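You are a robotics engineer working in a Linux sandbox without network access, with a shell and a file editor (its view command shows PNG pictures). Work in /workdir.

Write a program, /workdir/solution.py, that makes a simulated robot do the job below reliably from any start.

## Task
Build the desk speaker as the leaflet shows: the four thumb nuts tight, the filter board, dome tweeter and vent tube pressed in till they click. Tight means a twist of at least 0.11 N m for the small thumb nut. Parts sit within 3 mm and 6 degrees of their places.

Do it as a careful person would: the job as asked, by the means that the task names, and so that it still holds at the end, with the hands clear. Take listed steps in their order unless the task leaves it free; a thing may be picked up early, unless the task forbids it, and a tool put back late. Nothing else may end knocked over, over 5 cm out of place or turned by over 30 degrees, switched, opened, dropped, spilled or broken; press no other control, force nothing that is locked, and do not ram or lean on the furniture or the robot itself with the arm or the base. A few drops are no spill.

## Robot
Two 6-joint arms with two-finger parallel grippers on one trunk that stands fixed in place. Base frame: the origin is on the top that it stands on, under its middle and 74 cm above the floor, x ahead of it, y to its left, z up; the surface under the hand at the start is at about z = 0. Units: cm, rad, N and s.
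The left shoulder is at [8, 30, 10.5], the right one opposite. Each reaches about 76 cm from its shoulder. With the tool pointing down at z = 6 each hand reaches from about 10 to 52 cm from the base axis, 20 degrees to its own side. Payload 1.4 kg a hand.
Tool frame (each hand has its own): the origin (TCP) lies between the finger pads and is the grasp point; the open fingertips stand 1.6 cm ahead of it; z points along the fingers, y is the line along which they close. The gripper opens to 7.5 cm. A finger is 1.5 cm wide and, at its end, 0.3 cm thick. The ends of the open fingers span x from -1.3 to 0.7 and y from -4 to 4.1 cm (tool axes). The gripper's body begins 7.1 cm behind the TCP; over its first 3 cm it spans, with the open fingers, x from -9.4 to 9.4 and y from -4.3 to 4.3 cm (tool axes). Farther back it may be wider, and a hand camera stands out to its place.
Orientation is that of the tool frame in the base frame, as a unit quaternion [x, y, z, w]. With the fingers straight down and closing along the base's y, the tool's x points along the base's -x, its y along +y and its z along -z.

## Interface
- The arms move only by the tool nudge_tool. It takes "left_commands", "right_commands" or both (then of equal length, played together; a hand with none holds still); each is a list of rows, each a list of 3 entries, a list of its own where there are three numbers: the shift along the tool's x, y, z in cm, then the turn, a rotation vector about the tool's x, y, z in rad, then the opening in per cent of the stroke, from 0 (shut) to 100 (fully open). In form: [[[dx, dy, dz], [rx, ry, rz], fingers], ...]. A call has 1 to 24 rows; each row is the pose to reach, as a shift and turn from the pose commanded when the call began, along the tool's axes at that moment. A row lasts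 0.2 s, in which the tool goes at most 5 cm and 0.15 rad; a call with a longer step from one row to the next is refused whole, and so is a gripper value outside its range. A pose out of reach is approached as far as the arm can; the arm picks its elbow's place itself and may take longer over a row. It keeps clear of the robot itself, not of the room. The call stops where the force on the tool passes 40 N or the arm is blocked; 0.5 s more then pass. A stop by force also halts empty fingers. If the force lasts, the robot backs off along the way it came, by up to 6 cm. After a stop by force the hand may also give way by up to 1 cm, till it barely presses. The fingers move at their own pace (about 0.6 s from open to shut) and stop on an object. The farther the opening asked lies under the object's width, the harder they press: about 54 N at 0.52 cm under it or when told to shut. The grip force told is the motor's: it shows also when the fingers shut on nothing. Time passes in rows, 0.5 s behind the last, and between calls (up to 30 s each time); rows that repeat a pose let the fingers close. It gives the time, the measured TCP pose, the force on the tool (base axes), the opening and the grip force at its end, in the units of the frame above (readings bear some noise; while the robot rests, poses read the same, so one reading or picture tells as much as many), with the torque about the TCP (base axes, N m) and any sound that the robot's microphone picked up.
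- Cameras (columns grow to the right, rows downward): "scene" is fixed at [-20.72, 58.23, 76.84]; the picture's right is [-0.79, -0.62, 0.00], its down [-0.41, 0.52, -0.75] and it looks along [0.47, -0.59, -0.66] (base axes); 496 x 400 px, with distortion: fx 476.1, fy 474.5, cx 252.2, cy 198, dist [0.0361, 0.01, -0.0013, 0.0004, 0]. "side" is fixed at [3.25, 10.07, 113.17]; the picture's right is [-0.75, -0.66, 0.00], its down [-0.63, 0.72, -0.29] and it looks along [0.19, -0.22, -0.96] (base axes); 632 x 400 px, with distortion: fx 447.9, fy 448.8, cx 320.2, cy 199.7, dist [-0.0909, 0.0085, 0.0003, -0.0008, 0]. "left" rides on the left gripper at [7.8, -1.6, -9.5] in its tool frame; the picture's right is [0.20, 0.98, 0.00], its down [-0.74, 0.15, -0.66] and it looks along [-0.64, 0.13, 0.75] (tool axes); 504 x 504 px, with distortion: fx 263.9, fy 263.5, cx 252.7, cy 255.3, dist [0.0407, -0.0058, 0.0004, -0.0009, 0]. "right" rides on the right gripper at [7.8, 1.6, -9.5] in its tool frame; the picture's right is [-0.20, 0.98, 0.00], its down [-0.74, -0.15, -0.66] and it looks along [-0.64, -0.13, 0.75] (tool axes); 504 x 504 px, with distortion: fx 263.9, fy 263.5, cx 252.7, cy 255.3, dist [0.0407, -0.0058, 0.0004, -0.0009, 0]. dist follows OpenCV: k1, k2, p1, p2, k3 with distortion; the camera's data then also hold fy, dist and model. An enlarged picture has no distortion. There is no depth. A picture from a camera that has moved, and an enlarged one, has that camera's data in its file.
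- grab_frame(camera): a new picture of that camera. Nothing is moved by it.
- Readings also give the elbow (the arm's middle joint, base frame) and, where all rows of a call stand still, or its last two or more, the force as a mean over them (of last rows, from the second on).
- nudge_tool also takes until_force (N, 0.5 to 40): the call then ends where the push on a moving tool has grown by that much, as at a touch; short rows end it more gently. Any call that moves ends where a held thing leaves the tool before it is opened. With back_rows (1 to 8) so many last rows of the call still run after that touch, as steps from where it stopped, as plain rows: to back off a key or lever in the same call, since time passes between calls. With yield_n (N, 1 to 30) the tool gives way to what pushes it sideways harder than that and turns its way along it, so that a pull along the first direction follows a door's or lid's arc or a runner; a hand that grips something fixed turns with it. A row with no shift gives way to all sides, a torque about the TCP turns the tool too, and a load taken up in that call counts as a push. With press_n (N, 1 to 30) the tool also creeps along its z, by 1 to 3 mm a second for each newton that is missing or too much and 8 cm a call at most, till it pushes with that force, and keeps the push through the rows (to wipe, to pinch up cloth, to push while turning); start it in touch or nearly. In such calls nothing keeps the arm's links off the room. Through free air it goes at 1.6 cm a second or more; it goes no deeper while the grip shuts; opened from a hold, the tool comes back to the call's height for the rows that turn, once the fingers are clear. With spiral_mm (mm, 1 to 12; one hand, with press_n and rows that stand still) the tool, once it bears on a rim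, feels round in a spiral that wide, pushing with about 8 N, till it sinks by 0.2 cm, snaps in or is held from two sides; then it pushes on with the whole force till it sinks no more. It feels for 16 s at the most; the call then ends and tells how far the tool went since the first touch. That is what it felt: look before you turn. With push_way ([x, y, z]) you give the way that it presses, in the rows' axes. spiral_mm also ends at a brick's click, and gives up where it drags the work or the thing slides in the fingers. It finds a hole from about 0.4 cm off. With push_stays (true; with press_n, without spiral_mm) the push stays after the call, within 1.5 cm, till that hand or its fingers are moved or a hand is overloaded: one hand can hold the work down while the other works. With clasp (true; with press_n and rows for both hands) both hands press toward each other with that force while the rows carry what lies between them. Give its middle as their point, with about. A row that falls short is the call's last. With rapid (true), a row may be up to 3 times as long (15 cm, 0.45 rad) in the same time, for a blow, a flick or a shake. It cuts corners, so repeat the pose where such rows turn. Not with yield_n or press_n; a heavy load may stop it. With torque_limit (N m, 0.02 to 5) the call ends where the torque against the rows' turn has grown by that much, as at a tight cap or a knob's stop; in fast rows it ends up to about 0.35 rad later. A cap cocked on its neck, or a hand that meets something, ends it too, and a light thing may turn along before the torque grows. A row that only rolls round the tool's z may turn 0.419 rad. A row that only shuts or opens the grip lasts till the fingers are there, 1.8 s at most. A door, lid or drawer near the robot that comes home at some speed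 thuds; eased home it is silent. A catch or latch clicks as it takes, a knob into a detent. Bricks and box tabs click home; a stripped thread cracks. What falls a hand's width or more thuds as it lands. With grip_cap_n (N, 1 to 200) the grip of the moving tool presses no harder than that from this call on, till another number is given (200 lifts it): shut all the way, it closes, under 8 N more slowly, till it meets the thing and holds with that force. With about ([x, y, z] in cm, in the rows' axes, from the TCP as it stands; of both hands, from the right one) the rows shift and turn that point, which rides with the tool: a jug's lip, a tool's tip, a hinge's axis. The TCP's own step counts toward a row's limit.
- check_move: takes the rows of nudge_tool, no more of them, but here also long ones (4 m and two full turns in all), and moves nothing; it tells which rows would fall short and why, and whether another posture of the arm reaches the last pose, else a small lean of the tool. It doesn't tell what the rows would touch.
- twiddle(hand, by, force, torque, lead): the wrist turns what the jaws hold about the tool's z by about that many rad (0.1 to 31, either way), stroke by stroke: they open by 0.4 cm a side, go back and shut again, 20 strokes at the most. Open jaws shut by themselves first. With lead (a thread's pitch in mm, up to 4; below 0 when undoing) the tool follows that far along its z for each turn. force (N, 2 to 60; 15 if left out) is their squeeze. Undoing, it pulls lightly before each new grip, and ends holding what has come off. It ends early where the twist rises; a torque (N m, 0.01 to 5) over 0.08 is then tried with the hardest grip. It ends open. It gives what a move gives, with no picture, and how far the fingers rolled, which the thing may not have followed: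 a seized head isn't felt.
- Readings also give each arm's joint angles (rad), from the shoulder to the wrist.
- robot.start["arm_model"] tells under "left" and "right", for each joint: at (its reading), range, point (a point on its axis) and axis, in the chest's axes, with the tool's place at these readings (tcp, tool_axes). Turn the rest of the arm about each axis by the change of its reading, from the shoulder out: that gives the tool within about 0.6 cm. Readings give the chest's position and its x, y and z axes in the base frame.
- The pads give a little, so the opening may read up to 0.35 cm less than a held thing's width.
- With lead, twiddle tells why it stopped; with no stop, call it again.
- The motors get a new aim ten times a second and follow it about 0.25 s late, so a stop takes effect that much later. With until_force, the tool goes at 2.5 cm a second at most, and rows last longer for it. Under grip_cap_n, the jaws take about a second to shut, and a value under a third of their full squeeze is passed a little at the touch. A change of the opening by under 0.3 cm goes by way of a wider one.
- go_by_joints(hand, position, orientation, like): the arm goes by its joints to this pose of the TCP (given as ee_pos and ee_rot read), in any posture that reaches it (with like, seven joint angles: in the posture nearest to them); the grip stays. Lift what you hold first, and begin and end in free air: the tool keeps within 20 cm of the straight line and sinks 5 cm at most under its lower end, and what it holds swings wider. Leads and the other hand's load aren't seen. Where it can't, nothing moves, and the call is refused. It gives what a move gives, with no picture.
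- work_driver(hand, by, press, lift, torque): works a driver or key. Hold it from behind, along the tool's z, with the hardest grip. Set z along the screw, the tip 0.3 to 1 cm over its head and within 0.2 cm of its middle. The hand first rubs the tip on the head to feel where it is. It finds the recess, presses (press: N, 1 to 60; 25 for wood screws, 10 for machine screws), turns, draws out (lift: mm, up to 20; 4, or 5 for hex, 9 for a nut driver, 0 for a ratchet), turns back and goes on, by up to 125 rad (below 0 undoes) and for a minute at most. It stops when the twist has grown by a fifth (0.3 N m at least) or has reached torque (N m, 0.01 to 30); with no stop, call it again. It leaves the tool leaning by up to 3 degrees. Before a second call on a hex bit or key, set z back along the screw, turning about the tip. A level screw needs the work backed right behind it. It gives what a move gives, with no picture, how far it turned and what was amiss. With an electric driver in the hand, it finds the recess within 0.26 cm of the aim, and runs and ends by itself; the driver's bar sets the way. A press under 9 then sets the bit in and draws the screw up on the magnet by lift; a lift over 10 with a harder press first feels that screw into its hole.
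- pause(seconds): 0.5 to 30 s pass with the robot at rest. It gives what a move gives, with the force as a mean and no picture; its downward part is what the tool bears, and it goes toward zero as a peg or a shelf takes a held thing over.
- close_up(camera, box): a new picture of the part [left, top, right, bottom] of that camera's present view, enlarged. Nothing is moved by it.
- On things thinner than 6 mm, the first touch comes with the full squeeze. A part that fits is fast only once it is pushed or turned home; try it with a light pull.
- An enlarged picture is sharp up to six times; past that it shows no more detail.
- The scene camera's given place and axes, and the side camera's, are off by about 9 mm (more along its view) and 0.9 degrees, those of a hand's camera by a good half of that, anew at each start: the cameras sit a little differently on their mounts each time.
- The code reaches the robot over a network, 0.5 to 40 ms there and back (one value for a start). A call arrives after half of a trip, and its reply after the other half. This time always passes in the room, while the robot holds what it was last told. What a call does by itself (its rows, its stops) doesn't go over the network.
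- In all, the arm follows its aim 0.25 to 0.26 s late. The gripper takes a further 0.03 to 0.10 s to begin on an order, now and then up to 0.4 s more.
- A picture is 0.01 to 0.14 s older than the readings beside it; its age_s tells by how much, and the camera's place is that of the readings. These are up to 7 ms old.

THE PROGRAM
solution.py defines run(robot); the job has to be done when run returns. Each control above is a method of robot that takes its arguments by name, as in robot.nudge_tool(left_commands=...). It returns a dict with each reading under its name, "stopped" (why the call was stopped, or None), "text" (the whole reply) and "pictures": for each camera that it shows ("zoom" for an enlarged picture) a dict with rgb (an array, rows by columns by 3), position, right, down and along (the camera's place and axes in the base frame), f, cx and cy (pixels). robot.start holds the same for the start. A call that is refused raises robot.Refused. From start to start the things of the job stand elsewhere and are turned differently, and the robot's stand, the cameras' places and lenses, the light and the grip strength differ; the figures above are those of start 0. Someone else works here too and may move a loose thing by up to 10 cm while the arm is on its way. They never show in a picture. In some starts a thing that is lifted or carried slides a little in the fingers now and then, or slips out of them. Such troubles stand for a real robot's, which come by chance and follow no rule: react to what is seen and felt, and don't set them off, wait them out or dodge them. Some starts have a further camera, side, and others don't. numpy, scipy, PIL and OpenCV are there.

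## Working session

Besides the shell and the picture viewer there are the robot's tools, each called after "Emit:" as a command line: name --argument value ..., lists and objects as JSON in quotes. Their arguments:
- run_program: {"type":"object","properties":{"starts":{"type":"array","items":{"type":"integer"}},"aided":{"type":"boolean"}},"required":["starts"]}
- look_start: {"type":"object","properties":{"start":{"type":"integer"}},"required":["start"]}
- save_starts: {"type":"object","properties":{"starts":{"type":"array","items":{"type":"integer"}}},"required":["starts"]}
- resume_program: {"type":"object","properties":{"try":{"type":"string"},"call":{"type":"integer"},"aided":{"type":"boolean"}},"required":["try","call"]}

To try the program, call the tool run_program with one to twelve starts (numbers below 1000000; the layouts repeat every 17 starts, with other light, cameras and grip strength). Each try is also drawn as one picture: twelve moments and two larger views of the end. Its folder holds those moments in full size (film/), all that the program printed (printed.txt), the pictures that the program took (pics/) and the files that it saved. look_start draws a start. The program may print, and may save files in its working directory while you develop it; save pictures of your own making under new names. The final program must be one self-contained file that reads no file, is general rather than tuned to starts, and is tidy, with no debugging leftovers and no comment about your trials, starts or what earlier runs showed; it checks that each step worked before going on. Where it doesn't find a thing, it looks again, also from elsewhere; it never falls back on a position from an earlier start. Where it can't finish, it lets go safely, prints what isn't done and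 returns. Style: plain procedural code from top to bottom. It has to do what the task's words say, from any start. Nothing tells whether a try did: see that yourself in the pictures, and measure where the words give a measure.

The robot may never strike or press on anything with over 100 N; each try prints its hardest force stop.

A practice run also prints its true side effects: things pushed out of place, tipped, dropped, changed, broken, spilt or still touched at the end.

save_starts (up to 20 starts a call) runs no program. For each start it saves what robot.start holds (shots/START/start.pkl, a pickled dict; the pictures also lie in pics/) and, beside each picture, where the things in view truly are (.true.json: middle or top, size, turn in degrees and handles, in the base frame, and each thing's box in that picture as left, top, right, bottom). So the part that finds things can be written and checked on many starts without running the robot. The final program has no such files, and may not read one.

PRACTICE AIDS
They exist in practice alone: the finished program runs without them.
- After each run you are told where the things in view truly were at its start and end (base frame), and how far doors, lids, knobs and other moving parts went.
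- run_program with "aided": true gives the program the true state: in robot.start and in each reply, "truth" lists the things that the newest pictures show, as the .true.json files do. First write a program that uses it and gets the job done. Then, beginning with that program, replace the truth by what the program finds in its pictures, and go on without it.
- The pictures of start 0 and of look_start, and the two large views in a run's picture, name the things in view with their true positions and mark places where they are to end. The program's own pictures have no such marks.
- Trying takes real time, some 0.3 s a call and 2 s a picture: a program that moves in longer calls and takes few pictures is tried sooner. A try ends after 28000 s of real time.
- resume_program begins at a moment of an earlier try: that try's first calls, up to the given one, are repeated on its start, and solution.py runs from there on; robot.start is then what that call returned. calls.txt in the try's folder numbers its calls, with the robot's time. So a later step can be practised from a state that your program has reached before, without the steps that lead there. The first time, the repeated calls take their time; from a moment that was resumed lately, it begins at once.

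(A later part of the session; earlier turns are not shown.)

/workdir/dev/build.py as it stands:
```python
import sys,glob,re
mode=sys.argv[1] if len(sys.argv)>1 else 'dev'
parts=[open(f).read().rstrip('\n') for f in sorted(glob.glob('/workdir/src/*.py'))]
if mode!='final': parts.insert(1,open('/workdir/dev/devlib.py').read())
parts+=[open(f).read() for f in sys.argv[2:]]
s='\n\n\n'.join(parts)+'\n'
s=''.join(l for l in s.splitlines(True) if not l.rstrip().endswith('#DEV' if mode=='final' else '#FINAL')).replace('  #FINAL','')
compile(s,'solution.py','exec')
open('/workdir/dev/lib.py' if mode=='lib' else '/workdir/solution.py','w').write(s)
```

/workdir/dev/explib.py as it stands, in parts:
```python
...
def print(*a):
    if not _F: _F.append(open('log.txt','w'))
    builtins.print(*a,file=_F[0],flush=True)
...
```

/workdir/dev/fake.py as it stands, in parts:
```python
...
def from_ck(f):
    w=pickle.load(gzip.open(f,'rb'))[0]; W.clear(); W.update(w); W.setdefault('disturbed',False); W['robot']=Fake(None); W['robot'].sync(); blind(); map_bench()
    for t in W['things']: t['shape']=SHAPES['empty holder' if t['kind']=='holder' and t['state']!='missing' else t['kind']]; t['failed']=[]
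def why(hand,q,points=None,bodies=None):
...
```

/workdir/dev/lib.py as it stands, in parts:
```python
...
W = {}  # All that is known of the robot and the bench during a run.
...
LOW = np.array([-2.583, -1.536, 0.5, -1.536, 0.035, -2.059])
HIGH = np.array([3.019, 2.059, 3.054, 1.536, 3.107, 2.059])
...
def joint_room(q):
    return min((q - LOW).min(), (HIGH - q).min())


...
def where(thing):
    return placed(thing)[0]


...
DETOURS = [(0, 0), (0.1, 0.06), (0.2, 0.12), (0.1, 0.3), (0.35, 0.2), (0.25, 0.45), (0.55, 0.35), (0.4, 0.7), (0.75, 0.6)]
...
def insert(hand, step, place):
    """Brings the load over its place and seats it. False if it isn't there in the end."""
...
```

```bash
cd /workdir; sed -n 380,404p runs/015_start68/log.txt | cut -c1-220; grep -n "leaflet" runs/015_start68/log.txt | cut -c1-120 | tail -42 | head -30; cat dev/fake.py
```

```text
[118] settle [ 0.01  0.05 -0.09] [-0.    0.05 -0.  ]
[119] nudge_tool right t=204.2 rows 5  at [ 13.89 -23.79  10.1 ] lag [-0.01 -0.01 -0.12] F [0.9, 0.7, 0.7] gap 0.65 54.2 
[119] ENTER dowel 0 [ 0.02  0.   -0.69] [-0.03 -0.02 -0.15]
[120] nudge_tool right t=205.7 rows 5 {'until_force': 6} at [ 13.88 -23.82   8.98] lag [ 0.01  0.04 -1.15] F [-0.4, -1.7, 0.2] gap 0.65 53.8 stopped in row 5 (right hand): the force on the tool changed b
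[120] PUSH dowel [-0.    0.03 -0.01] [-0.02 -0.   -0.17]
[121] nudge_tool right t=206.9 rows 2  at [ 13.88 -23.82   8.98] lag [ 0.02  0.01 -0.  ] F [-0.1, 0.0, 0.6] gap 2.06 0.1 
[122] nudge_tool right t=208.0 rows 3  at [ 13.91 -23.86  11.91] lag [-0.05  0.06  0.06] F [-1.0, -0.1, -1.3] gap 2.06 0.0 
[123] fit right pic51 cabinet loose share 0.62 col 0.98 blur 2.4 d [-0.08 -0.01  0.01] [ 0.   0.1 -0. ]
[123] fit right pic51 dowel loose share 0.46 col 0.99 blur 7.3 d [ 0.02  0.01 -0.09] [-0.1  0.6 -0. ]
[123] PLACED dowel True [ 0.01  0.01 -0.08] [-0.07  0.61  0.  ] False TRUE in cabinet [-10.34   5.72   6.9 ] foot [5.4, 8.4] yaw -23 tilt 0 cabinet [18.9, -12.8, 3.6] 95.0
[123] CHECKPOINT step 5 call 123 cpu 46 wall 390
[124] fit scene pic52 cabinet loose share 0.54 col 0.92 blur 0.3 d [0.02 0.03 0.  ] [ 0. -0. -0.]
[124] fit scene pic52 baffle loose share 0.56 col 0.88 blur 0.2 d [ 0.01 -0.    0.  ] [-0. -0.  0.]
[124] fit scene pic52 holder loose share 0.61 col 0.79 blur 0.2 d [ 0.01 -0.    0.  ] [-0.  0. -0.]
[124] fit scene pic52 driver loose share 0.34 col 0.55 blur 0.1 d [-0.01  0.    0.01] [-0. -0.  0.]
[124] fit scene pic52 driver loose share 0.37 col 0.58 blur 15.1 d [-0.11  0.43  0.  ] [ 0.   0.  -0.1]
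[124] leaflet 1.2843976 (array([55., -5.]), np.float64(9.0))
[125] fit side pic53 cabinet loose share 0.76 col 0.97 blur 0.3 d [ 0.01  0.01 -0.  ] [-0.  -0.   0.1]
[125] fit side pic53 baffle loose share 0.70 col 1.00 blur 0.2 d [-0.  0.  0.] [ 0. -0.  0.]
[125] fit side pic53 holder loose share 0.91 col 1.00 blur 0.1 d [-0. -0.  0.] [-0. -0.  0.]
[125] leaflet 1.2843976 (array([55., -5.]), np.float64(9.0))
[125] PLAN dowel ('right', 0, 8, 1, True, 0.69)
[125] explore None
[125] travel right [ 0.13  0.87  0.83  1.29  1.56 -0.12] no route
[125] PLAN dowel ('right', 0, 0, 23, True, 0.46)
49:[4] leaflet 1.3087208 (array([55.,  1.]), np.float64(-6.000000000000001))
50:[5] leaflet 1.3447675 (array([56.,  1.]), np.float64(0.0))
104:[21] leaflet 1.8476744 (array([56., -3.]), np.float64(0.0))
127:[23] leaflet 1.7626743 (array([56., -3.]), np.float64(0.0))
147:[25] leaflet 1.7315116 (array([56., -3.]), np.float64(0.0))
168:[29] leaflet 1.7094187 (array([56., -3.]), np.float64(0.0))
185:[31] leaflet 1.6968604 (array([56., -3.]), np.float64(0.0))
203:[33] leaflet 1.6368604 (array([56., -3.]), np.float64(0.0))
211:[35] leaflet 1.4510465 (array([55., -3.]), np.float64(0.0))
215:[36] leaflet 1.4917442 (array([56., -4.]), np.float64(3.0000000000000004))
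226:[38] leaflet 1.4510465 (array([55., -4.]), np.float64(3.0000000000000004))
233:[39] leaflet 1.4584883 (array([55., -3.]), np.float64(3.0000000000000004))
237:[40] leaflet 1.3813953 (array([55., -5.]), np.float64(6.000000000000001))
304:[78] leaflet 1.3851162 (array([55., -5.]), np.float64(6.000000000000001))
308:[79] leaflet 1.3763953 (array([55., -5.]), np.float64(6.000000000000001))
349:[101] leaflet 1.3730233 (array([55., -5.]), np.float64(6.000000000000001))
353:[102] leaflet 1.274185 (array([55., -5.]), np.float64(9.0))
396:[124] leaflet 1.2843976 (array([55., -5.]), np.float64(9.0))
400:[125] leaflet 1.2843976 (array([55., -5.]), np.float64(9.0))
444:[126] leaflet 1.2486832 (array([55., -5.]), np.float64(9.0))
448:[127] leaflet 1.2486832 (array([55., -5.]), np.float64(9.0))
492:[128] leaflet 1.2486832 (array([55., -5.]), np.float64(9.0))
496:[129] leaflet 1.2486832 (array([55., -5.]), np.float64(9.0))
608:[188] leaflet 1.2675915 (array([55., -5.]), np.float64(9.0))
619:[189] leaflet 1.2690997 (array([55., -5.]), np.float64(9.0))
719:[214] leaflet 1.2668879 (array([55., -5.]), np.float64(9.0))
740:[216] leaflet 1.2982558 (array([55., -7.]), np.float64(6.000000000000001))
757:[219] leaflet 1.3938372 (array([55., -5.]), np.float64(6.000000000000001))
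778:[221] leaflet 1.3988373 (array([55., -5.]), np.float64(6.000000000000001))
798:[225] leaflet 1.3888372 (array([55., -5.]), np.float64(6.000000000000001))
# A kinematic stand-in for smoke tests: no physics, sightings always succeed without changing anything.
import sys,pickle,gzip,time; sys.path.insert(0,'/workdir/dev')
import lib; from lib import *
lib.DEV['file']=sys.stdout; lib.DEV['save']=False; lib.DEV['max_pics']=lib.DEV['max_calls']=10**6
class Fake:
    class Refused(Exception): pass
    def __init__(s,start): s.start=start; s.t=0; s.C={}; s.gap={}; s.rows=0
    def sync(s):
        for h in HANDS: s.C[h]=chain(h,W[h]['q'])[-1]; s.gap[h]=W[h]['gap']; W[h]['aimed']=s.C[h].copy()
    def reply(s,text=''):
        r=dict(heard='snap' if 'snap' in text else None,time=s.t,text='time\n'+text,stopped=None,pictures={})
        for h in HANDS:
            r.update({h+'_ee_pos':s.C[h][:3,3],h+'_joint angles':np.insert(joint_angles(h,s.C[h]),2,0),h+'_finger_gap':s.gap[h],h+'_grasp_force':0,h+'_ft_force':[0,0,0],h+'_moment':[0,0,.3]})
        return r
    def pause(s,seconds):
        if not s.C:
            for h in HANDS: s.C[h]=chain(h,np.delete(np.array(s.start[h+'_joint angles'],float),2))[-1]; s.gap[h]=7.5
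        return s.reply()
    def nudge_tool(s,left_commands=None,right_commands=None,**o):
        h='left' if left_commands else 'right'; rows=left_commands or right_commands; assert len(rows)<=24
        prev=np.eye(4); k=3 if o.get('rapid') else 1
        for r in rows:
            T=twist(np.r_[r[0],r[1]]); d=untwist(inv(prev)@T); prev=T; assert 0<=r[2]<=100
            assert np.linalg.norm(d[:3])<=5*k and np.linalg.norm(d[3:])<=.15*k,d
            q=joint_angles(h,s.C[h]@T)
            if joint_room(q)<-0.01: print('!!! beyond limits',h,q)
        s.C[h]=s.C[h]@T; s.t+=.2*len(rows)+.5; s.gap[h]=r[2]*.075 or s.width
        return s.reply('heard: snap' if 'until_force' in o else '')
    width=1.7
def blind():
    lib.snap=lambda *a:dict(); lib.sight=lambda *a,**k:True; lib.observe=lambda *a:None
    lib.check_load=lambda *a:True
    _take=lib.take
    def take(thing,way): W['robot'].width=way['width']-.1; return _take(thing,way)
    lib.take=take
def from_ck(f):
    w=pickle.load(gzip.open(f,'rb'))[0]; W.clear(); W.update(w); W.setdefault('disturbed',False); W['robot']=Fake(None); W['robot'].sync(); blind(); map_bench()
    for t in W['things']: t['shape']=SHAPES['empty holder' if t['kind']=='holder' and t['state']!='missing' else t['kind']]; t['failed']=[]
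def why(hand,q,points=None,bodies=None):
    points=riding_points(hand) if points is None else points; bodies=bodies or obstacles(hand)
    fr=true_chain(hand,q)[0]; rid=np.c_[apply(fr[-1],points[:,:3]),points[:,3]]; balls=arm_points(fr); out=[]
    for nm,p,l in(('tool',rid,3),('arm',balls,7)):
        d=distances(p,[],l)-p[:,3]; out.append((d.min(),nm,'tall',p[d.argmin(),:3].round(0)))
        d=p[:,2]-p[:,3]; out.append((d.min(),nm,'floor',p[d.argmin(),:3].round(0)))
        T0=W['to tall']; W['to tall']=T0*0+99
        for k,b in enumerate(bodies):
            d=distances(p,[b],l)-p[:,3]; out.append((d.min(),nm,next((n for n,s in SHAPES.items() if len(s['points'])==len(b[0]['points'])),k),p[d.argmin(),:3].round(0)))
        W['to tall']=T0
    return [(round(float(o[0]),1),)+o[1:] for o in sorted(out,key=lambda o:o[0])[:2]]
class Stop(BaseException): pass
def stop_at_no_route():
    _route=lib.route
    def route(hand,goal):
        p=_route(hand,goal)
        if p is None:
            q=W[hand]['q']; print('NO ROUTE',hand,W[hand]['load'] and W[hand]['load']['kind'],where(W[hand])[:3,3].round(0),q,'->',where(dict(hand=hand,q=goal))[:3,3].round(0),goal); print('  start',why(hand,q)); print('  goal',why(hand,goal))
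            pickle.dump(({a:b for a,b in W.items() if a!='robot'},hand,goal),open(f'/tmp/noroute{lib.START}.pkl','wb')); raise Stop
        return p
    lib.route=route
```

View /workdir/runs/015_start68/film.png

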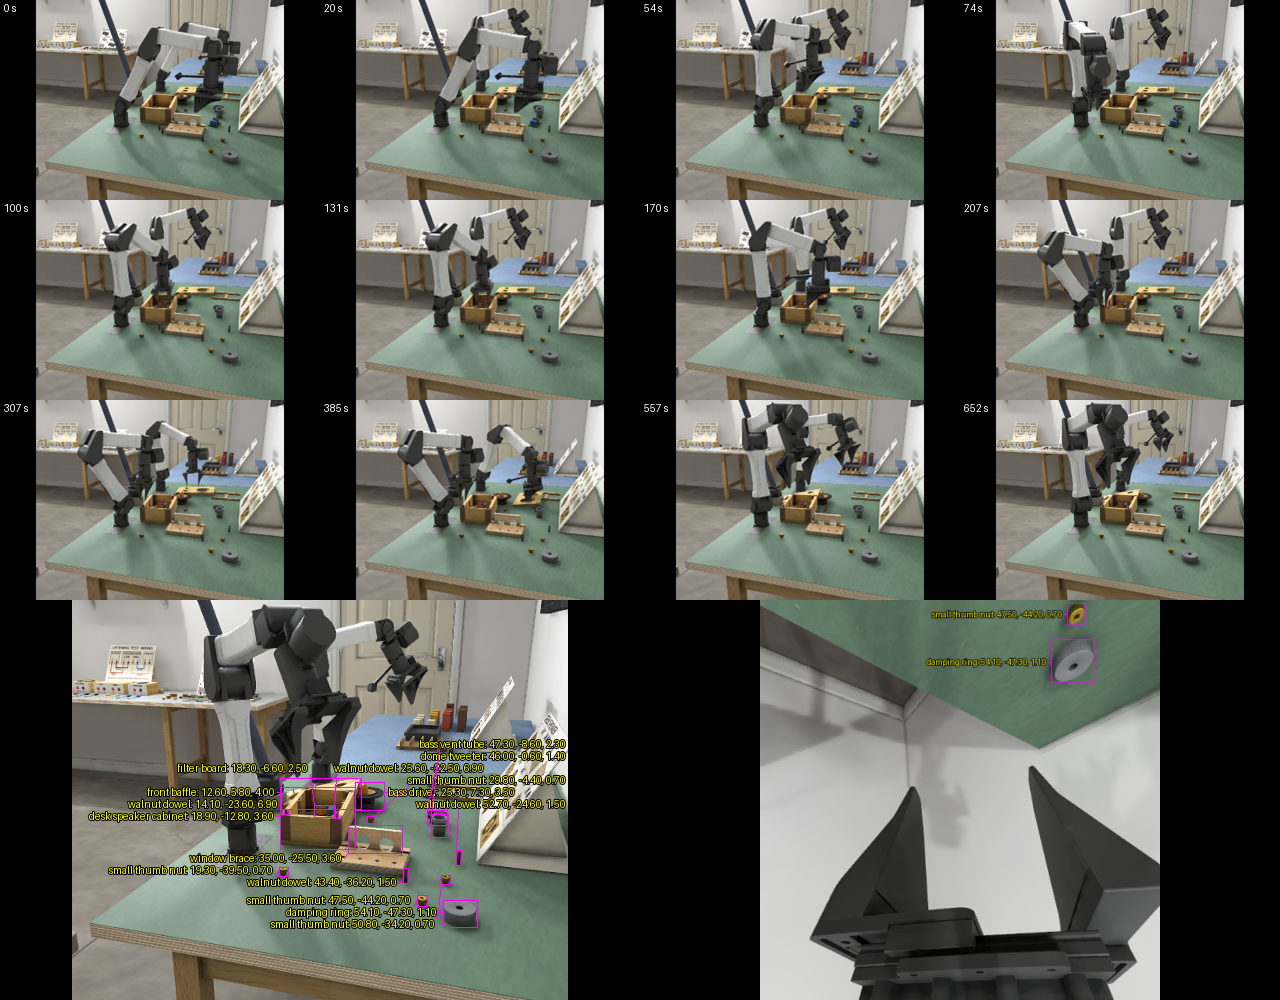

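```bash
cd /workdir; python3 dev/build.py lib; cat > /tmp/t2.py <<'E'
import sys; sys.path.insert(0,'/workdir/dev')
from fake import *
np.set_printoptions(precision=2,suppress=True,linewidth=200)
from_ck('runs/015_start68/ck5.pkl')
h='right'; q=W[h]['q']; print(q, where(W[h])[:3,3], why(h,q), joint_room(q))
g=np.array([0.13,0.87,0.83,1.29,1.56,-0.12]); print(why(h,g))
for d in DETOURS:
    dd=np.array([0,-d[1],d[1]-d[0],d[0]*.8,0,0]); c=np.clip(q+dd,LOW+.07,HIGH-.07)
    print(d,c,where(dict(hand=h,q=c))[:3,3],why(h,c))
print(W['fixtures'][1][1])
import matplotlib
E
python3 /tmp/t2.py 2>&1 | tail -30; sed -n 535,607p runs/015_start68/log.txt | cut -c1-200
```

```text
[0] leaflet 1.292398 (array([55., -5.]), np.float64(9.0))
[ 0.97 -0.57  2.24  1.44  1.58 -0.68] [ 13.92 -23.83  11.88] [(1.8, 'tool', 'dowel', array([ 13., -24.,  10.])), (2.0, 'arm', 'tall', array([  3., -35.,  23.]))] 0.09128486610420494
[(1.4, 'tool', 'dowel', array([ 52., -26.,   4.])), (2.0, 'arm', 'tall', array([ 20., -29.,  20.]))]
(0, 0) [ 0.97 -0.57  2.24  1.44  1.58 -0.68] [ 13.92 -23.83  11.88] [(1.8, 'tool', 'dowel', array([ 13., -24.,  10.])), (2.0, 'arm', 'tall', array([  3., -35.,  23.]))]
(0.1, 0.06) [ 0.97 -0.63  2.2   1.47  1.58 -0.68] [ 13.96 -23.71  13.29] [(0.0, 'arm', 'tall', array([ -2., -41.,  32.])), (2.0, 'arm', 0, array([  2., -36.,  22.]))]
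(0.2, 0.12) [ 0.97 -0.69  2.16  1.47  1.58 -0.68] [ 14.2  -23.32  14.73] [(-1.0, 'arm', 'tall', array([ -3., -42.,  31.])), (2.0, 'arm', 0, array([  2., -36.,  22.]))]
(0.1, 0.3) [ 0.97 -0.87  2.44  1.47  1.58 -0.68] [ 11.36 -27.52   8.99] [(-3.0, 'arm', 'tall', array([ -5., -45.,  27.])), (-2.2, 'tool', 2, array([  8., -29.,  13.]))]
(0.35, 0.2) [ 0.97 -0.77  2.09  1.47  1.58 -0.68] [ 14.45 -22.86  17.23] [(-2.0, 'arm', 'tall', array([ -4., -43.,  29.])), (1.8, 'arm', 2, array([  1., -37.,  21.]))]
(0.25, 0.45) [ 0.97 -1.02  2.44  1.47  1.58 -0.68] [ 11.44 -27.39   9.46] [(-4.0, 'arm', 'tall', array([ -6., -47.,  24.])), (-2.1, 'tool', 2, array([  8., -29.,  13.]))]
(0.55, 0.35) [ 0.97 -0.92  2.04  1.47  1.58 -0.68] [ 13.95 -23.47  19.9 ] [(-3.0, 'arm', 'tall', array([ -5., -45.,  26.])), (0.3, 'arm', 2, array([  0., -38.,  19.]))]
(0.4, 0.7) [ 0.97 -1.27  2.54  1.47  1.58 -0.68] [ 11.   -28.08   7.48] [(-6.0, 'arm', 'tall', array([ -7., -49.,  18.])), (-3.9, 'tool', 2, array([  7., -30.,  10.]))]
(0.75, 0.6) [ 0.97 -1.17  2.09  1.47  1.58 -0.68] [ 12.43 -25.59  20.1 ] [(-6.0, 'arm', 'tall', array([ -7., -48.,  21.])), (2.0, 'arm', 0, array([ -1., -40.,  16.]))]
[[ 0.99 -0.16  0.   55.  ]
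 [ 0.16  0.99  0.   -5.  ]
 [ 0.    0.    1.    0.  ]
 [ 0.    0.    0.    1.  ]]
Traceback (most recent call last):
  File "/tmp/t2.py", line 11, in <module>
    import matplotlib
ModuleNotFoundError: No module named 'matplotlib'
[145] nudge_tool left t=335.5 rows 4  at [27.06 29.56  1.94] lag [-0.26  0.2  -0.43] F [-0.8, -1.9, 2.2] gap 5.65 53.5 
[146] nudge_tool left t=336.2 rows 1  at [27.08 29.55  1.97] lag [-0.02  0.02 -0.03] F [-0.3, -0.9, -2.6] gap 5.65 53.2 
[147] nudge_tool left t=337.4 rows 2  at [27.46 29.59  2.24] lag [-0.37 -0.02 -0.27] F [0.6, -0.7, -0.5] gap 6.56 0.0 
[148] nudge_tool left t=338.7 rows 4  at [27.84 29.62  6.43] lag [-0.41 -0.03 -0.19] F [0.3, 0.3, -0.6] gap 6.56 0.0 
[148] PLAN baffle ('left', 1, 8, 12, True, 1.97)
[148] travel left [-0.21 -0.17  2.22  1.04  1.7   1.08] 30
[149] nudge_tool left t=341.9 rows 13  at [24.78 31.06  8.73] lag [-0.34  0.06 -0.34] F [-1.3, -0.6, -1.4] gap 7.34 0.0 
[150] nudge_tool left t=345.0 rows 13  at [27.67 32.7   6.64] lag [-0.37 -0.   -0.65] F [-2.4, -1.9, -0.9] gap 7.34 0.0 
[151] fit left pic62 baffle loose share 0.83 col 1.00 blur 11.3 d [ 0.45 -0.08 -0.02] [-0.1  3.   0.2]
[152] nudge_tool left t=348.1 rows 12  at [27.45 33.    2.7 ] lag [-0.44 -0.01 -0.33] F [-0.6, 1.0, -0.9] gap 7.34 0.0 
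[153] fit left pic63 baffle loose share 0.71 col 1.00 blur 2.2 d [-0.01  0.08  0.03] [ 0.   0.1 -0.1]
[154] nudge_tool left t=350.5 rows 9  at [27.06 32.95  2.03] lag [-0.06 -0.02 -0.05] F [0.2, 0.0, 0.2] gap 7.34 0.0 
[154] settle [-0.07 -0.03 -0.05] [-0.3   0.15 -0.01]
[155] nudge_tool left t=352.1 rows 2  at [26.93 32.95  2.05] lag [ 0.11 -0.   -0.02] F [-1.8, -0.2, -0.5] gap 5.98 54.0 
[156] nudge_tool left t=353.6 rows 5  at [26.57 32.91  5.49] lag [0.36 0.02 0.56] F [0.0, -0.2, -2.4] gap 5.98 53.9 
[157] fit left pic64 baffle held share 0.68 col 0.98 blur 3.5 d [-0.09  0.09  0.02] [ 0.   0.1 -0.7]
[157] fit left pic64 baffle held share 0.68 col 0.98 blur 9.7 d [-0.09  0.09  0.02] [ 0.   0.1 -0.7]
[157] travel left [1.19 0.7  0.88 1.47 1.68 0.95] 72
[158] nudge_tool left t=358.1 rows 18  at [21.69 -9.93 11.09] lag [-1.12 -0.79  0.44] F [2.2, -5.1, -0.7] gap 5.98 53.3  left hand out of reach, approached as far as the arm can: row 18 (row 18: the a
[158] travel left [1.19 0.7  0.88 1.47 1.68 0.95] 7
[159] nudge_tool left t=358.9 rows 3  at [21.72 -9.91 11.06] lag [-1.15 -0.81  0.47] F [-0.4, 0.7, -2.2] gap 5.98 53.9  left hand out of reach, approached as far as the arm can: row 1 (row 1: the arm 
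[159] explore 5
[159] travel left [0.35 0.45 1.56 1.   1.58 0.03] 64
[160] nudge_tool left t=364.8 rows 22  at [41.05 16.96  4.52] lag [-0.01  0.15  0.29] F [-5.0, 1.7, -3.5] gap 5.98 53.9 
[161] fit left pic65 baffle held share 0.90 col 1.00 blur 1.1 d [-0.02  0.   -0.  ] [-0. -0.  0.]
[162] nudge_tool left t=367.4 rows 10  at [41.17 16.94  2.71] lag [-0.15  0.17 -0.24] F [-1.0, 0.2, 0.0] gap 5.98 53.9 
[163] nudge_tool left t=369.1 rows 6  at [41.18 16.99  2.65] lag [-0.16  0.15 -1.22] F [1.4, -1.4, 8.0] gap 5.98 53.4 
[164] nudge_tool left t=370.0 rows 2  at [41.15 16.93  2.72] lag [ 0.03  0.07 -0.07] F [-0.6, 0.6, -0.5] gap 5.98 53.9 
[165] nudge_tool left t=371.1 rows 2  at [41.15 16.92  2.71] lag [ 0.03  0.09 -0.06] F [-0.9, 1.3, 0.1] gap 6.89 0.1 
[166] nudge_tool left t=372.5 rows 4  at [41.1  16.89  6.26] lag [0.02 0.05 0.46] F [0.1, 0.5, 0.0] gap 6.89 0.1 
[166] PLAN baffle ('left', 0, 8, 12, True, 2.13)
[166] travel left [0.37 0.3  1.72 1.   1.65 0.58] 19
[167] nudge_tool left t=374.8 rows 8  at [37.24 16.5   6.1 ] lag [-0.11  0.08 -0.42] F [-2.9, 1.0, 0.5] gap 6.89 0.1 
[168] fit left pic66 baffle loose share 0.53 col 0.97 blur 8.4 d [-0.19 -0.13 -0.05] [ 0.3 -0.2 -0.7]
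[169] nudge_tool left t=378.0 rows 11  at [37.42 16.47  2.21] lag [ 0.14  0.09 -0.01] F [0.6, -0.8, 0.1] gap 6.89 0.1 
[170] fit left pic67 baffle loose share 0.57 col 0.99 blur 1.6 d [ 0.03 -0.03  0.07] [ 0.2 -0.2 -0.1]
[171] nudge_tool left t=380.4 rows 9  at [37.41 16.51  1.94] lag [ 0.2   0.02 -0.15] F [1.6, -1.4, 1.8] gap 6.89 0.0 
[171] settle [ 0.2   0.03 -0.15] [-0.11 -0.06 -0.03]
[172] nudge_tool left t=382.7 rows 9  at [37.35 16.55  1.96] lag [ 0.17  0.04 -0.12] F [-0.3, 0.4, 1.8] gap 6.89 0.0 
[172] settle [ 0.28 -0.01 -0.17] [ 0.25 -0.71  0.06]
[173] nudge_tool left t=385.1 rows 9  at [37.35 16.64  1.65] lag [ 0.35 -0.14  0.09] F [-1.3, -0.7, 2.3] gap 6.89 0.2 
[173] settle [ 0.27 -0.1   0.14] [ 0.13 -0.61 -0.1 ]
[174] nudge_tool left t=386.7 rows 2  at [37.55 16.69  1.72] lag [-0.2  -0.06 -0.07] F [-1.3, -0.7, 1.7] gap 5.86 53.6 
[175] nudge_tool left t=388.2 rows 5  at [37.78 16.69  4.73] lag [-0.33  0.03  1.04] F [-0.6, -0.3, -3.4] gap 5.86 52.9 
[176] fit left pic68 baffle held share 0.00 col 0.00 blur 3.2 d [0. 0. 0.] [0. 0. 0.]
[176] fit left pic68 baffle held share 0.00 col 0.00 blur 9.2 d [0. 0. 0.] [0. 0. 0.]
[176] explore 6
[176] travel left [1.27 0.63 0.99 1.51 1.7  1.58] 49
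[177] nudge_tool left t=392.9 rows 19  at [23.44 -8.49  9.57] lag [-6.7  -2.81  1.86] F [-0.1, 2.5, 0.1] gap 5.82 53.3  left hand out of reach, approached as far as the arm can: row 14 (row 14: the ar
[177] travel left [1.27 0.63 0.99 1.51 1.7  1.58] 19
[178] nudge_tool left t=394.0 rows 9  at [21.96 -8.58 11.72] lag [-5.17 -2.69 -0.3 ] F [1.1, 1.3, -3.8] gap 5.82 53.4  left hand out of reach, approached as far as the arm can: row 3 (row 3: the arm w
[178] travel left [0.37 0.33 1.72 0.97 1.65 0.57] 43
[179] nudge_tool left t=398.7 rows 13  at [37.22 15.76  4.92] lag [ 0.45  0.71 -0.25] F [0.6, 0.4, -1.4] gap 5.82 53.1 
[180] fit left pic69 baffle held share 0.00 col 0.00 blur 3.3 d [0. 0. 0.] [0. 0. 0.]
[180] fit left pic69 baffle held share 0.00 col 0.00 blur 9.3 d [0. 0. 0.] [0. 0. 0.]
[181] nudge_tool left t=401.8 rows 10  at [37.15 15.67  2.27] lag [0.44 0.86 0.06] F [0.2, 0.3, -2.1] gap 5.86 52.3 
[182] nudge_tool left t=403.5 rows 6  at [37.52 16.18  1.94] lag [ 0.04  0.29 -0.61] F [0.7, -1.2, 2.9] gap 5.86 52.9 
[183] nudge_tool left t=404.2 rows 1  at [37.47 16.24  1.97] lag [ 0.02 -0.03 -0.03] F [-3.6, 0.9, -2.9] gap 5.86 53.0 
[184] nudge_tool left t=405.4 rows 2  at [37.64 16.15  2.2 ] lag [-0.11  0.04 -0.26] F [1.3, -0.4, -0.1] gap 6.52 0.0 
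[185] nudge_tool left t=406.7 rows 4  at [37.7  16.2   6.28] lag [-0.16 -0.01 -0.03] F [-2.8, -0.3, -1.7] gap 6.52 0.1 
[185] PLAN baffle ('left', 2, 8, 12, True, 2.87)
[185] travel left [ 0.32  0.33  1.68  1.08  1.44 -1.29] 22
[186] nudge_tool left t=410.9 rows 18  at [40.21 20.79  6.38] lag [-0.24  0.04 -0.68] F [0.2, -0.9, 1.5] gap 4.42 0.1 
[187] fit left pic70 baffle loose share 0.39 col 0.98 blur 6.2 d [-0.1  -0.04  0.11] [-0.2 -0.9  1.5]
[187] fit left pic70 baffle loose share 0.39 col 0.98 blur 14.5 d [-0.1  -0.04  0.11] [-0.2 -0.9  1.5]
[188] fit left pic71 cabinet loose share 0.67 col 0.91 blur 2.8 d [ 0.26  0.02 -0.13] [0.  0.  0.1]
[188] fit left pic71 baffle loose share 0.32 col 0.99 blur 4.9 d [-0.35  0.11  0.08] [-0.1 -0.3  1.8]
[188] fit left pic71 baffle loose share 0.32 col 0.99 blur 63.7 d [-0.35  0.11  0.08] [-0.1 -0.3  1.8]
[188] fit left pic71 holder loose share 0.69 col 0.82 blur 0.7 d [ 0.01 -0.01 -0.03] [-0.1 -0.   0. ]
[188] fit left pic71 driver loose share 0.43 col 0.74 blur 1.0 d [-0.08 -0.07  0.08] [-0.   0.1  0.1]
[188] fit left pic71 driver loose share 0.61 col 1.00 blur 60.7 d [  4.55 -11.75  -0.02] [ 0.   0.  -0.1]
[188] MOVED driver [  4.55 -11.75  -0.02   0.     0.    -0.  ]
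[188] bolts 43.5 0.07012337870792892 0.0015683370634417668 9.135662571814034
```

```bash
cd /workdir; grep -n -E "FOUND|found|dowel" runs/015_start78/log.txt | grep -v "^.*fit " | cut -c1-200 | head -70; grep -n "FAILED\|CHECKPOINT" runs/015_start78/log.txt; cat dev/devlib.py | head -120
```

```text
5:[2] FOUND cabinet [35.63 14.99 -0.  ] yaw 0 err [ 1.43  0.89 -0.  ] tilt 0
39:[3] FOUND baffle [51.11 60.07  0.81] yaw -78 err [ 0.4   0.66 -0.39] tilt 0
43:[3] FOUND holder [35.18  5.07 -0.  ] yaw -90 
45:[3] FOUND driver [29.16 47.45  0.  ] yaw -0 err [ 0.26  0.65 -0.14] tilt 0
85:[21] FOUND tube [27.54 27.39 -0.  ] yaw -0 err [-0.36  0.49 -0.05] tilt 0
87:[21] FOUND nut [23.95 -7.39 -0.  ] yaw -0 err [-0.45  0.51 -0.  ] tilt 0
89:[21] FOUND nut [14.1  17.56 -0.  ] yaw -0 err [-0.4   0.46 -0.  ] tilt 0
90:[21] try left dowel [18.17  9.83] score -0.66 share 0.79 part 1.00 px 185 match 0.88
91:[21] FOUND dowel [18.11  9.8  -0.  ] yaw 0 err [-0.39  0.4  -0.  ] tilt 0
92:[21] try left dowel [32.09 27.51] score -0.96 share 0.82 part 0.96 px 296 match 0.86
93:[21] FOUND dowel [32.02 27.57 -0.  ] yaw 0 err [-0.38  0.47 -0.  ] tilt 0
103:[23] FOUND ring [46.9  -3.16  0.  ] yaw 0 err [-1.2   0.24  0.  ] tilt 0
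109:[23] FOUND nut [ 53.16 -11.51  -0.  ] yaw 0 err [-1.14  0.39 -0.  ] tilt 0
110:[23] try left dowel [50.17  1.37] score -1.62 share 0.33 part 0.66 px 73 match 0.61
111:[23] try left dowel [33.2 -6.2] score -4.00 share 0.00 part 0.00 px 0 match 0.00
112:[23] try left dowel [40.49 47.6 ] score -1.73 share 0.02 part 1.00 px 227 match 0.16
133:[25] FOUND board [ 44.51 -20.12  -0.  ] yaw -121 err [-1.09  0.28 -0.  ] tilt 0
135:[25] try left dowel [48.91  2.37] score -0.86 share 0.82 part 1.00 px 161 match 0.91
136:[25] FOUND dowel [48.93  2.3  -0.  ] yaw -0 err [-1.17  0.2  -0.  ] tilt 0
137:[25] try left dowel [46.74 14.49] score -1.24 share 0.75 part 0.51 px 112 match 1.00
138:[25] try left dowel [-3.    7.71] score -2.00 share 0.00 part 1.00 px 132 match 0.28
139:[25] try left dowel [45.91 18.2 ] score -1.20 share 0.00 part 0.07 px 18 match 0.67
140:[25] try left dowel [17.8  18.89] score -1.39 share 0.00 part 0.00 px 0 match 0.00
161:[30] try right dowel [49.6   2.51] score -1.74 share 0.00 part 0.14 px 14 match 0.74
162:[30] try right dowel [21.  22.2] score -4.00 share 0.00 part 0.35 px 27 match 0.24
163:[30] try right dowel [22.8 27.6] score -4.00 share 0.00 part 0.43 px 28 match 0.22
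164:[30] try right dowel [47.6  8.8] score -4.00 share 0.00 part 0.26 px 21 match 0.18
186:[32] FOUND nut [ 36.01 -14.68   0.  ] yaw -0 err [-1.09  0.12  0.  ] tilt 0
187:[32] try right dowel [36.6  50.34] score -1.79 share 0.00 part 1.00 px 75 match 0.00
188:[32] try right dowel [23.94 25.46] score -0.99 share 0.00 part 0.16 px 20 match 0.49
189:[32] try right dowel [48.2  7.8] score -4.00 share 0.00 part 0.44 px 27 match 0.23
190:[32] try right dowel [31.03 27.2 ] score -1.60 share 0.50 part 0.23 px 22 match 0.96
208:[34] try right dowel [48.4 14.4] score -1.56 share 0.00 part 0.00 px 0 match 0.00
209:[34] try right dowel [21.26 12.8 ] score -1.39 share 0.00 part 0.00 px 0 match 1.00
210:[34] try right dowel [48.49 12.31] score -1.14 share 0.00 part 0.00 px 0 match 1.00
233:[39] try left dowel [37.97 61.83] score -1.91 share 0.27 part 1.00 px 183 match 0.63
234:[39] try left dowel [45.34 61.91] score -2.30 share 0.24 part 0.47 px 118 match 1.00
235:[39] try left dowel [39.94 61.2 ] score -1.76 share 0.22 part 1.00 px 206 match 0.60
236:[39] try left dowel [49.77 61.69] score -2.14 share 0.18 part 1.00 px 286 match 0.76
246:[41] try left dowel [36.66 50.4 ] score -1.89 share 0.16 part 1.00 px 255 match 0.54
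247:[41] try left dowel [36.2  60.23] score -1.94 share 0.11 part 1.00 px 134 match 0.19
248:[41] try left dowel [40.37 50.63] score -2.18 share 0.04 part 1.00 px 239 match 1.00
264:[44] try left dowel [ -6.71 -14.34] score -1.88 share 0.18 part 1.00 px 116 match 1.00
265:[44] try left dowel [ -4.23 -18.2 ] score -2.12 share 0.10 part 1.00 px 96 match 0.20
266:[44] try left dowel [ -4.23 -16.06] score -2.07 share 0.10 part 1.00 px 106 match 0.21
273:[47] FOUND tweeter [43.09 27.81 -0.  ] yaw -0 err [-1.51  0.11 -0.05] tilt 0
274:[47] try left dowel [36.57 61.71] score -1.73 share 0.28 part 1.00 px 73 match 0.73
283:[49] try left dowel [37.57 51.14] score -1.84 share 0.21 part 1.00 px 163 match 0.58
284:[49] try left dowel [38.26 62.86] score -1.78 share 0.29 part 1.00 px 136 match 1.00
285:[49] try left dowel [39.91 51.14] score -2.03 share 0.10 part 1.00 px 146 match 0.96
314:[54] try right dowel [49.26 28.  ] score -1.79 share 0.00 part 0.09 px 11 match 0.14
323:[56] try right dowel [ -4.03 -14.34] score -1.97 share 0.08 part 1.00 px 154 match 0.32
408:[96] PLAN dowel ('left', 0, 0, 19, True, 0.39)
434:[113] ENTER dowel 0 [ 0.01 -0.04 -0.5 ] [-0.13  0.08 -0.  ]
436:[114] PUSH dowel [-0.02  0.04  0.04] [-0.09  0.1   0.07]
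441:[117] PLACED dowel True [-0.    0.    0.07] [ 0.17 -0.13 -0.  ] False TRUE in cabinet [-10.3   -5.72   6.9 ] foot [5.4, 8.4] yaw -96 tilt 0 cabinet [34.2, 14.1, 3.6] 1.0
454:[119] PLAN dowel ('left', 0, 0, 0, True, 0.35)
476:[134] ENTER dowel 0 [-0.01 -0.   -0.62] [-0.01 -0.1  -0.02]
478:[135] PUSH dowel [-0.07 -0.01  0.14] [ 0.01 -0.05  0.  ]
483:[138] PLACED dowel True [-0.02 -0.    0.12] [-0.14 -0.44 -0.  ] False TRUE in cabinet [-10.2    5.88   6.9 ] foot [5.4, 8.4] yaw -44 tilt 0 cabinet [34.2, 14.1, 3.6] 1.0
497:[140] PLAN dowel ('left', 0, 16, 22, True, 0.87)
528:[159] ENTER dowel 0 [ 0.06  0.08 -0.7 ] [ 0.2  -0.07  0.15]
530:[160] PUSH dowel [0.07 0.1  0.03] [ 0.21 -0.19  0.14]
535:[163] PLACED dowel True [-0.01 -0.01  0.03] [-0.14 -0.04  0.  ] False TRUE in cabinet [10.3  -5.88  6.9 ] foot [5.4, 8.4] yaw 87 tilt 0 cabinet [34.2, 14.1, 3.6] 1.0
553:[167] try left dowel [37.94 61.63] score -1.96 share 0.37 part 0.71 px 321 match 0.92
554:[167] try left dowel [50.37 62.57] score -1.81 share 0.13 part 1.00 px 191 match 0.77
555:[167] try left dowel [46.06 61.91] score -2.21 share 0.14 part 0.59 px 146 match 0.98
568:[171] try left dowel [ -4.49 -29.46] score -1.88 share 0.00 part 0.62 px 44 match 0.60
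569:[171] try left dowel [ -4.91 -10.11] score -1.94 share 0.13 part 1.00 px 143 match 0.42
585:[175] try right dowel [49.11 28.2 ] score -1.52 share 0.00 part 0.08 px 10 match 0.11
325:[56] CHECKPOINT step 0 call 56 cpu 39 wall 233
395:[94] CHECKPOINT step 3 call 94 cpu 45 wall 337
442:[117] CHECKPOINT step 4 call 117 cpu 49 wall 390
484:[138] CHECKPOINT step 5 call 138 cpu 53 wall 439
536:[163] CHECKPOINT step 6 call 163 cpu 57 wall 500
720:[213] FAILED 6 dowel
721:[213] CHECKPOINT step 7 call 213 cpu 83 wall 670
768:[236] CHECKPOINT step 13 call 236 cpu 87 wall 727
827:[267] CHECKPOINT step 14 call 267 cpu 93 wall 801
import builtins, time, pickle, os, gzip
np.set_printoptions(precision=2, suppress=True, linewidth=200)
DEV = dict(file=None, calls=[], n=0, pics=0, truth={}, save=True, t0=time.time(), cpu0=time.process_time(), max_calls=1300, max_pics=420, max_cpu=700, max_wall=2700)
class Budget(BaseException): pass
SHORT={'desk speaker cabinet':'cabinet','damping ring':'ring','window brace':'brace','walnut dowel':'dowel','front baffle':'baffle','bass driver':'driver','filter board':'board','small thumb nut':'nut','dome tweeter':'tweeter','bass vent tube':'tube'}
def note(*a):
    if DEV['file'] is None: DEV['file'] = open('log.txt', 'w')
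    builtins.print(f"[{DEV['n']}]", *a, file=DEV['file'], flush=True)
def truth_error(thing):
    L = [t for t in DEV['truth'] or [] if SHORT.get(t['name']) == thing['kind'] and 'centre' in t]
    if not L: return ''
    T = where(thing); c = apply(T, thing['shape']['middle'])
    t = min(L, key=lambda t: np.linalg.norm(c - t['centre']))
    return f"err {c - t['centre']} tilt {t['tilt']}"
def note_found(thing):
    T = where(thing); note('FOUND', thing['kind'], T[:3, 3], f"yaw {np.degrees(np.arctan2(T[1,0],T[0,0])):.0f}", truth_error(thing))
START = int(os.getcwd().split('start')[-1]) if 'start' in os.getcwd() else -1
DEV['skip'] = {}; DEV['fits'] = []
def note_fit(view, thing, T, best, blur, cov, others):
    keep_fit(dict(n=DEV['n'], pic=view['pic'], camera=view['camera']['name'], balance=view['balance'], kind=thing['kind'], state=thing.get('state'), body=thing['shape'], T=T, cov=cov, others=others, fitted=best[1], share=best[0]))
    d = untwist(inv(T) @ best[1])
    note('fit', view['camera']['name'], f"pic{view.get('pic')}", thing['kind'], thing.get('state', ''), f"share {best[0]:.2f} col {best[3]:.2f} blur {blur:.1f} d", d[:3], np.degrees(d[3:]).round(1))
    view.setdefault('fits', []).append((thing['shape'], best[1], scene_of(view, thing), best[0]))
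    if DEV['save'] and view['focal'][0] > 280 and view['camera']['name'] in HANDS: cv2.imwrite(f"f{view['pic']:03d}.jpg", overlay(view))
def overlay(view):
    img = np.clip(view['smooth'][:, :, ::-1], 0, 255).astype(np.uint8).copy()
    for body, T, others, s in view.get('fits', []):
        for u in outline(view, body, T, others, 900)[1]: cv2.circle(img, tuple(np.round(u * 16).astype(int).tolist()), 9, (255, 0, 255) if s > .4 else (0, 0, 255), -1, cv2.LINE_AA, 4)
    return img
def note_call(name, arguments, reply):
    DEV['n'] += 1
    if DEV['n'] > DEV['max_calls'] or DEV['pics'] > DEV['max_pics'] or time.process_time() - DEV['cpu0'] > DEV['max_cpu'] or time.time() - DEV['t0'] > DEV['max_wall']: raise Budget()
    if reply.get('truth'): DEV['truth'] = reply['truth'] if isinstance(reply['truth'], list) else reply['truth']['things']
    DEV['all'].update({t['name']: t for t in DEV['truth'] or []})
    DEV['pics'] += len(reply.get('pictures') or {})
    keep = {k: v for k, v in reply.items() if k != 'pictures'}
    keep['pictures'] = {c: {a: b for a, b in p.items() if a != 'rgb'} for c, p in (reply.get('pictures') or {}).items()}
    DEV['calls'].append((name, arguments, keep))
    if 'time' in reply:
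        h = arguments.get('hand') or ('left' if 'left_commands' in arguments else 'right')
        extra = {k: v for k, v in arguments.items() if not k.endswith('commands') and k != 'hand'}
        odd = [l for l in reply['text'].split('\n') if not l.startswith(('time', 'left', 'right', 'chest', 'stopped')) or 'reach' in l]
        note(name, h, f"t={reply['time']:.1f} rows {len(arguments.get(h + '_commands', []))}", extra or '', 'at', where(W[h])[:3, 3], 'lag', (W[h]['aimed'] @ twist(np.r_[tuple(arguments[h + '_commands'][-1][:2])]))[:3, 3] - reply[h + '_ee_pos'] if name == 'nudge_tool' else '', 'F', reply[h + '_ft_force'], 'gap', reply[h + '_finger_gap'], reply[h + '_grasp_force'], (reply['stopped'] or '')[:62], *odd)
def note_end():
    pickle.dump(DEV['calls'], open('calls.pkl', 'wb')); pickle.dump(DEV['fits'], open('fits.pkl', 'wb'))
    for t in known(): note('end', t['kind'], t['state'], where(t)[:3, 3], truth_error(t))
    note('rss', __import__('resource').getrusage(0).ru_maxrss // 1024, 'cpu', time.process_time(), 'pics', DEV['pics'], 'wall', time.time() - DEV['t0'])
DEV['stop'] = 99; DEV['resume'] = None
def checkpoint(k):
    W['step'] = k; note('CHECKPOINT step', k, 'call', DEV['n'], f"cpu {time.process_time() - DEV['cpu0']:.0f} wall {time.time() - DEV['t0']:.0f}")
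    pickle.dump(({a: b for a, b in W.items() if a != 'robot'}, DEV['n'], DEV['pics'], DEV['all']), gzip.open(f'ck{k}.pkl', 'wb', 1))
def resumed(robot):
    if not DEV['resume']: return False
    w, DEV['n'], DEV['pics'], DEV['all'] = pickle.load(gzip.open(DEV['resume'], 'rb')); W.clear(); W.update(w, robot=robot)
    W.setdefault('clicked', False)
    for t in W['things']: t.setdefault('failed', [])
    for t in W['things']: t['shape'] = SHAPES['empty holder' if t['kind'] == 'holder' and t['state'] != 'missing' else t['kind']]
    return True
def truth_place(thing):
    """true place of the thing in the true cabinet's frame"""
    L = [t for t in DEV['truth'] or [] if SHORT.get(t['name']) == thing['kind'] and 'centre' in t]; c = DEV['all'].get('desk speaker cabinet')
    if not L or not c: return ''
    C = at(*c['centre'][:2], 0, np.radians(c['yaw'])); m = apply(inv(where(one('cabinet'))) @ where(thing), thing['shape']['middle'])
    t = min(L, key=lambda t: np.linalg.norm(apply(inv(C), t['centre']) - m))
    return f"TRUE in cabinet {apply(inv(C), t['centre'])} foot {t['foot_top_z']} yaw {t['yaw'] - c['yaw']:.0f} tilt {t['tilt']} cabinet {c['centre']} {c['yaw']}"
DEV['all'] = {}

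def keep_fit(f):
    names = {id(b): k for k, b in SHAPES.items()}; names.update({id(b): k for k, b in enumerate(LIMBS)}); names[id(MAST)] = 'MAST'
    for h in HANDS: names[id(W[h]['shape'])] = (h, W[h]['drawn'])
    f['body'] = names.get(id(f['body']), f['kind']); f['others'] = [(names.get(id(b)), T) for b, T in f['others']]; DEV['fits'].append(f)
def body_of(k): return gripper_shape(*k) if isinstance(k, tuple) else MAST if k == 'MAST' else LIMBS[k] if isinstance(k, int) else SHAPES[k]
def go_on(k):
    note('FAILED', k, STEPS[k][0]); return STEPS[k][0] not in ('baffle', 'driver') and not W['left']['load'] and not W['right']['load']
```

```bash
cd /workdir; grep -n -E "dowel" runs/015_start72/log.txt | head -40| cut -c1-200; cat /tmp/pic.py
```

```text
68:[21] try left dowel [44.71 33.37] score -1.19 share 0.79 part 0.57 px 155 match 0.93
69:[21] FOUND dowel [44.65 33.45 -0.  ] yaw 0 err [ 1.25  0.95 -0.  ] tilt 0
70:[21] try left dowel [55.46 49.66] score -1.93 share 0.50 part 0.89 px 99 match 0.81
71:[21] FOUND dowel [55.52 49.86  0.  ] yaw 0 err [12.12 17.36  0.  ] tilt 0
72:[21] try left dowel [40.23 52.  ] score -1.86 share 0.00 part 1.00 px 110 match 0.00
73:[21] try left dowel [56.14 61.71] score -2.30 share 0.27 part 0.42 px 31 match 0.80
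74:[21] try left dowel [42.83 49.29] score -2.18 share 0.12 part 1.00 px 114 match 0.70
99:[23] try left dowel [45.2  11.29] score -1.54 share 0.00 part 0.04 px 8 match 1.00
100:[23] try left dowel [38.23 51.14] score -1.89 share 0.00 part 1.00 px 155 match 0.00
101:[23] try left dowel [38.46 59.6 ] score -1.86 share 0.14 part 1.00 px 166 match 0.41
102:[23] try left dowel [44.6  9.6] score -1.35 share 0.00 part 0.00 px 1 match 1.00
103:[23] try left dowel [45.03 63.6 ] score -2.24 share 0.00 part 1.00 px 129 match 0.26
104:[23] try left dowel [46.   35.97] score -1.62 share 0.00 part 0.03 px 3 match 0.25
127:[25] try left dowel [46.2  63.74] score -1.94 share 0.00 part 0.56 px 48 match 1.00
153:[28] try right dowel [48.06 -4.17] score -1.07 share 0.68 part 1.00 px 190 match 0.89
154:[28] FOUND dowel [46.96 -4.45  0.  ] yaw -0 err [-0.34  0.65  0.  ] tilt 0
155:[28] try right dowel [45.8  20.06] score -1.40 share 0.00 part 0.06 px 3 match 0.50
156:[28] try right dowel [44.2 17.2] score -4.00 share 0.00 part 0.31 px 21 match 0.23
170:[30] fit right pic13 dowel loose share 0.14 col 0.62 blur 0.9 d [0. 0. 0.] [ 0. -0.  0.]
171:[30] fit right pic13 dowel loose share 1.00 col 0.74 blur 0.9 d [-0.02 -0.01 -0.  ] [0. 0. 0.]
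176:[30] try right dowel [ 38.23 -16.14] score -0.78 share 0.81 part 1.00 px 133 match 0.88
177:[30] FOUND dowel [ 38.24 -16.18  -0.  ] yaw -0 err [-0.36  0.52 -0.  ] tilt 0
193:[32] fit right pic14 dowel loose share 0.76 col 0.82 blur 2.4 d [-0.02  0.03  0.  ] [-0. -0.  0.]
218:[37] fit left pic17 dowel loose share 0.84 col 0.79 blur 1.1 d [-0.01 -0.01  0.  ] [-0.  0. -0.]
219:[37] fit left pic17 dowel loose share 0.81 col 0.65 blur 1.1 d [-0.02 -0.    0.01] [-0.  0. -0.]
291:[69] PLAN dowel ('left', 0, -8, 2, True, 0.8)
294:[71] fit left pic29 dowel loose share 0.63 col 0.96 blur 16.8 d [-0.23  0.04 -0.15] [-0.2  0.1  0. ]
296:[73] fit left pic30 dowel loose share 0.40 col 0.81 blur 21.6 d [ 0.11 -0.09  0.13] [-0.1 -0.4 -0. ]
303:[78] fit left pic31 dowel held share 0.48 col 0.84 blur 8.8 d [0.03 0.04 0.02] [-0.2 -0.2 -0.1]
304:[78] fit left pic31 dowel held share 0.49 col 0.84 blur 26.3 d [0.04 0.04 0.01] [-0.2 -0.1 -0.1]
308:[81] fit left pic33 dowel held share 0.52 col 0.89 blur 3.0 d [-0.01 -0.   -0.  ] [-0.2  0.1 -0. ]
311:[83] fit left pic34 dowel held share 0.54 col 0.90 blur 2.2 d [ 0. -0. -0.] [-0.1 -0.1 -0. ]
315:[85] ENTER dowel 0 [-0.02  0.06 -0.55] [ 0.07 -0.05  0.19]
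317:[86] PUSH dowel [-0.04  0.03  0.11] [ 0.01 -0.01  0.18]
321:[89] fit left pic35 dowel loose share 0.69 col 1.00 blur 5.8 d [ 0.04  0.02 -0.2 ] [-1.1  0.1 -0. ]
322:[89] PLACED dowel True [ 0.03  0.01 -0.13] [-1.03  0.07 -0.  ] False TRUE in cabinet [-10.3   -5.86   6.9 ] foot [5.4, 8.4] yaw 258 tilt 0 cabinet [33.7, 24.2, 3.6] -92.0
335:[91] PLAN dowel None
336:[91] PLAN dowel ('left', 0, 24, 22, True, 1.0)
339:[93] fit left pic38 dowel loose share 0.66 col 0.95 blur 16.3 d [0.21 0.06 0.09] [-0.1 -0.   0.1]
341:[95] fit left pic39 dowel loose share 0.57 col 0.96 blur 13.7 d [0.04 0.04 0.12] [-0.1 -0.1  0. ]
# pic.py out cols run:pic ... : montage of the program's pictures by DEV pic number
import sys,glob,cv2,numpy as np
ims=[]
for a in sys.argv[2:]:
    r,n=a.split(':'); fs=sorted(f for f in glob.glob(f'/workdir/runs/{r}/pics/*.png') if not f.split('/')[-1].startswith('000_'))
    im=cv2.imread(fs[int(n)-1]); s=500/max(im.shape[:2]); im=cv2.resize(im,None,fx=s,fy=s,interpolation=cv2.INTER_AREA); c=np.zeros((500,500,3),np.uint8); c[:im.shape[0],:im.shape[1]]=im
    cv2.putText(c,a[4:],(3,18),0,.6,(0,255,255),2); ims.append(c)
k=int(sys.argv[1]); ims+=[ims[0]*0]*(-len(ims)%k)
cv2.imwrite('/tmp/a.png',np.vstack([np.hstack(ims[i:i+k]) for i in range(0,len(ims),k)]))
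```

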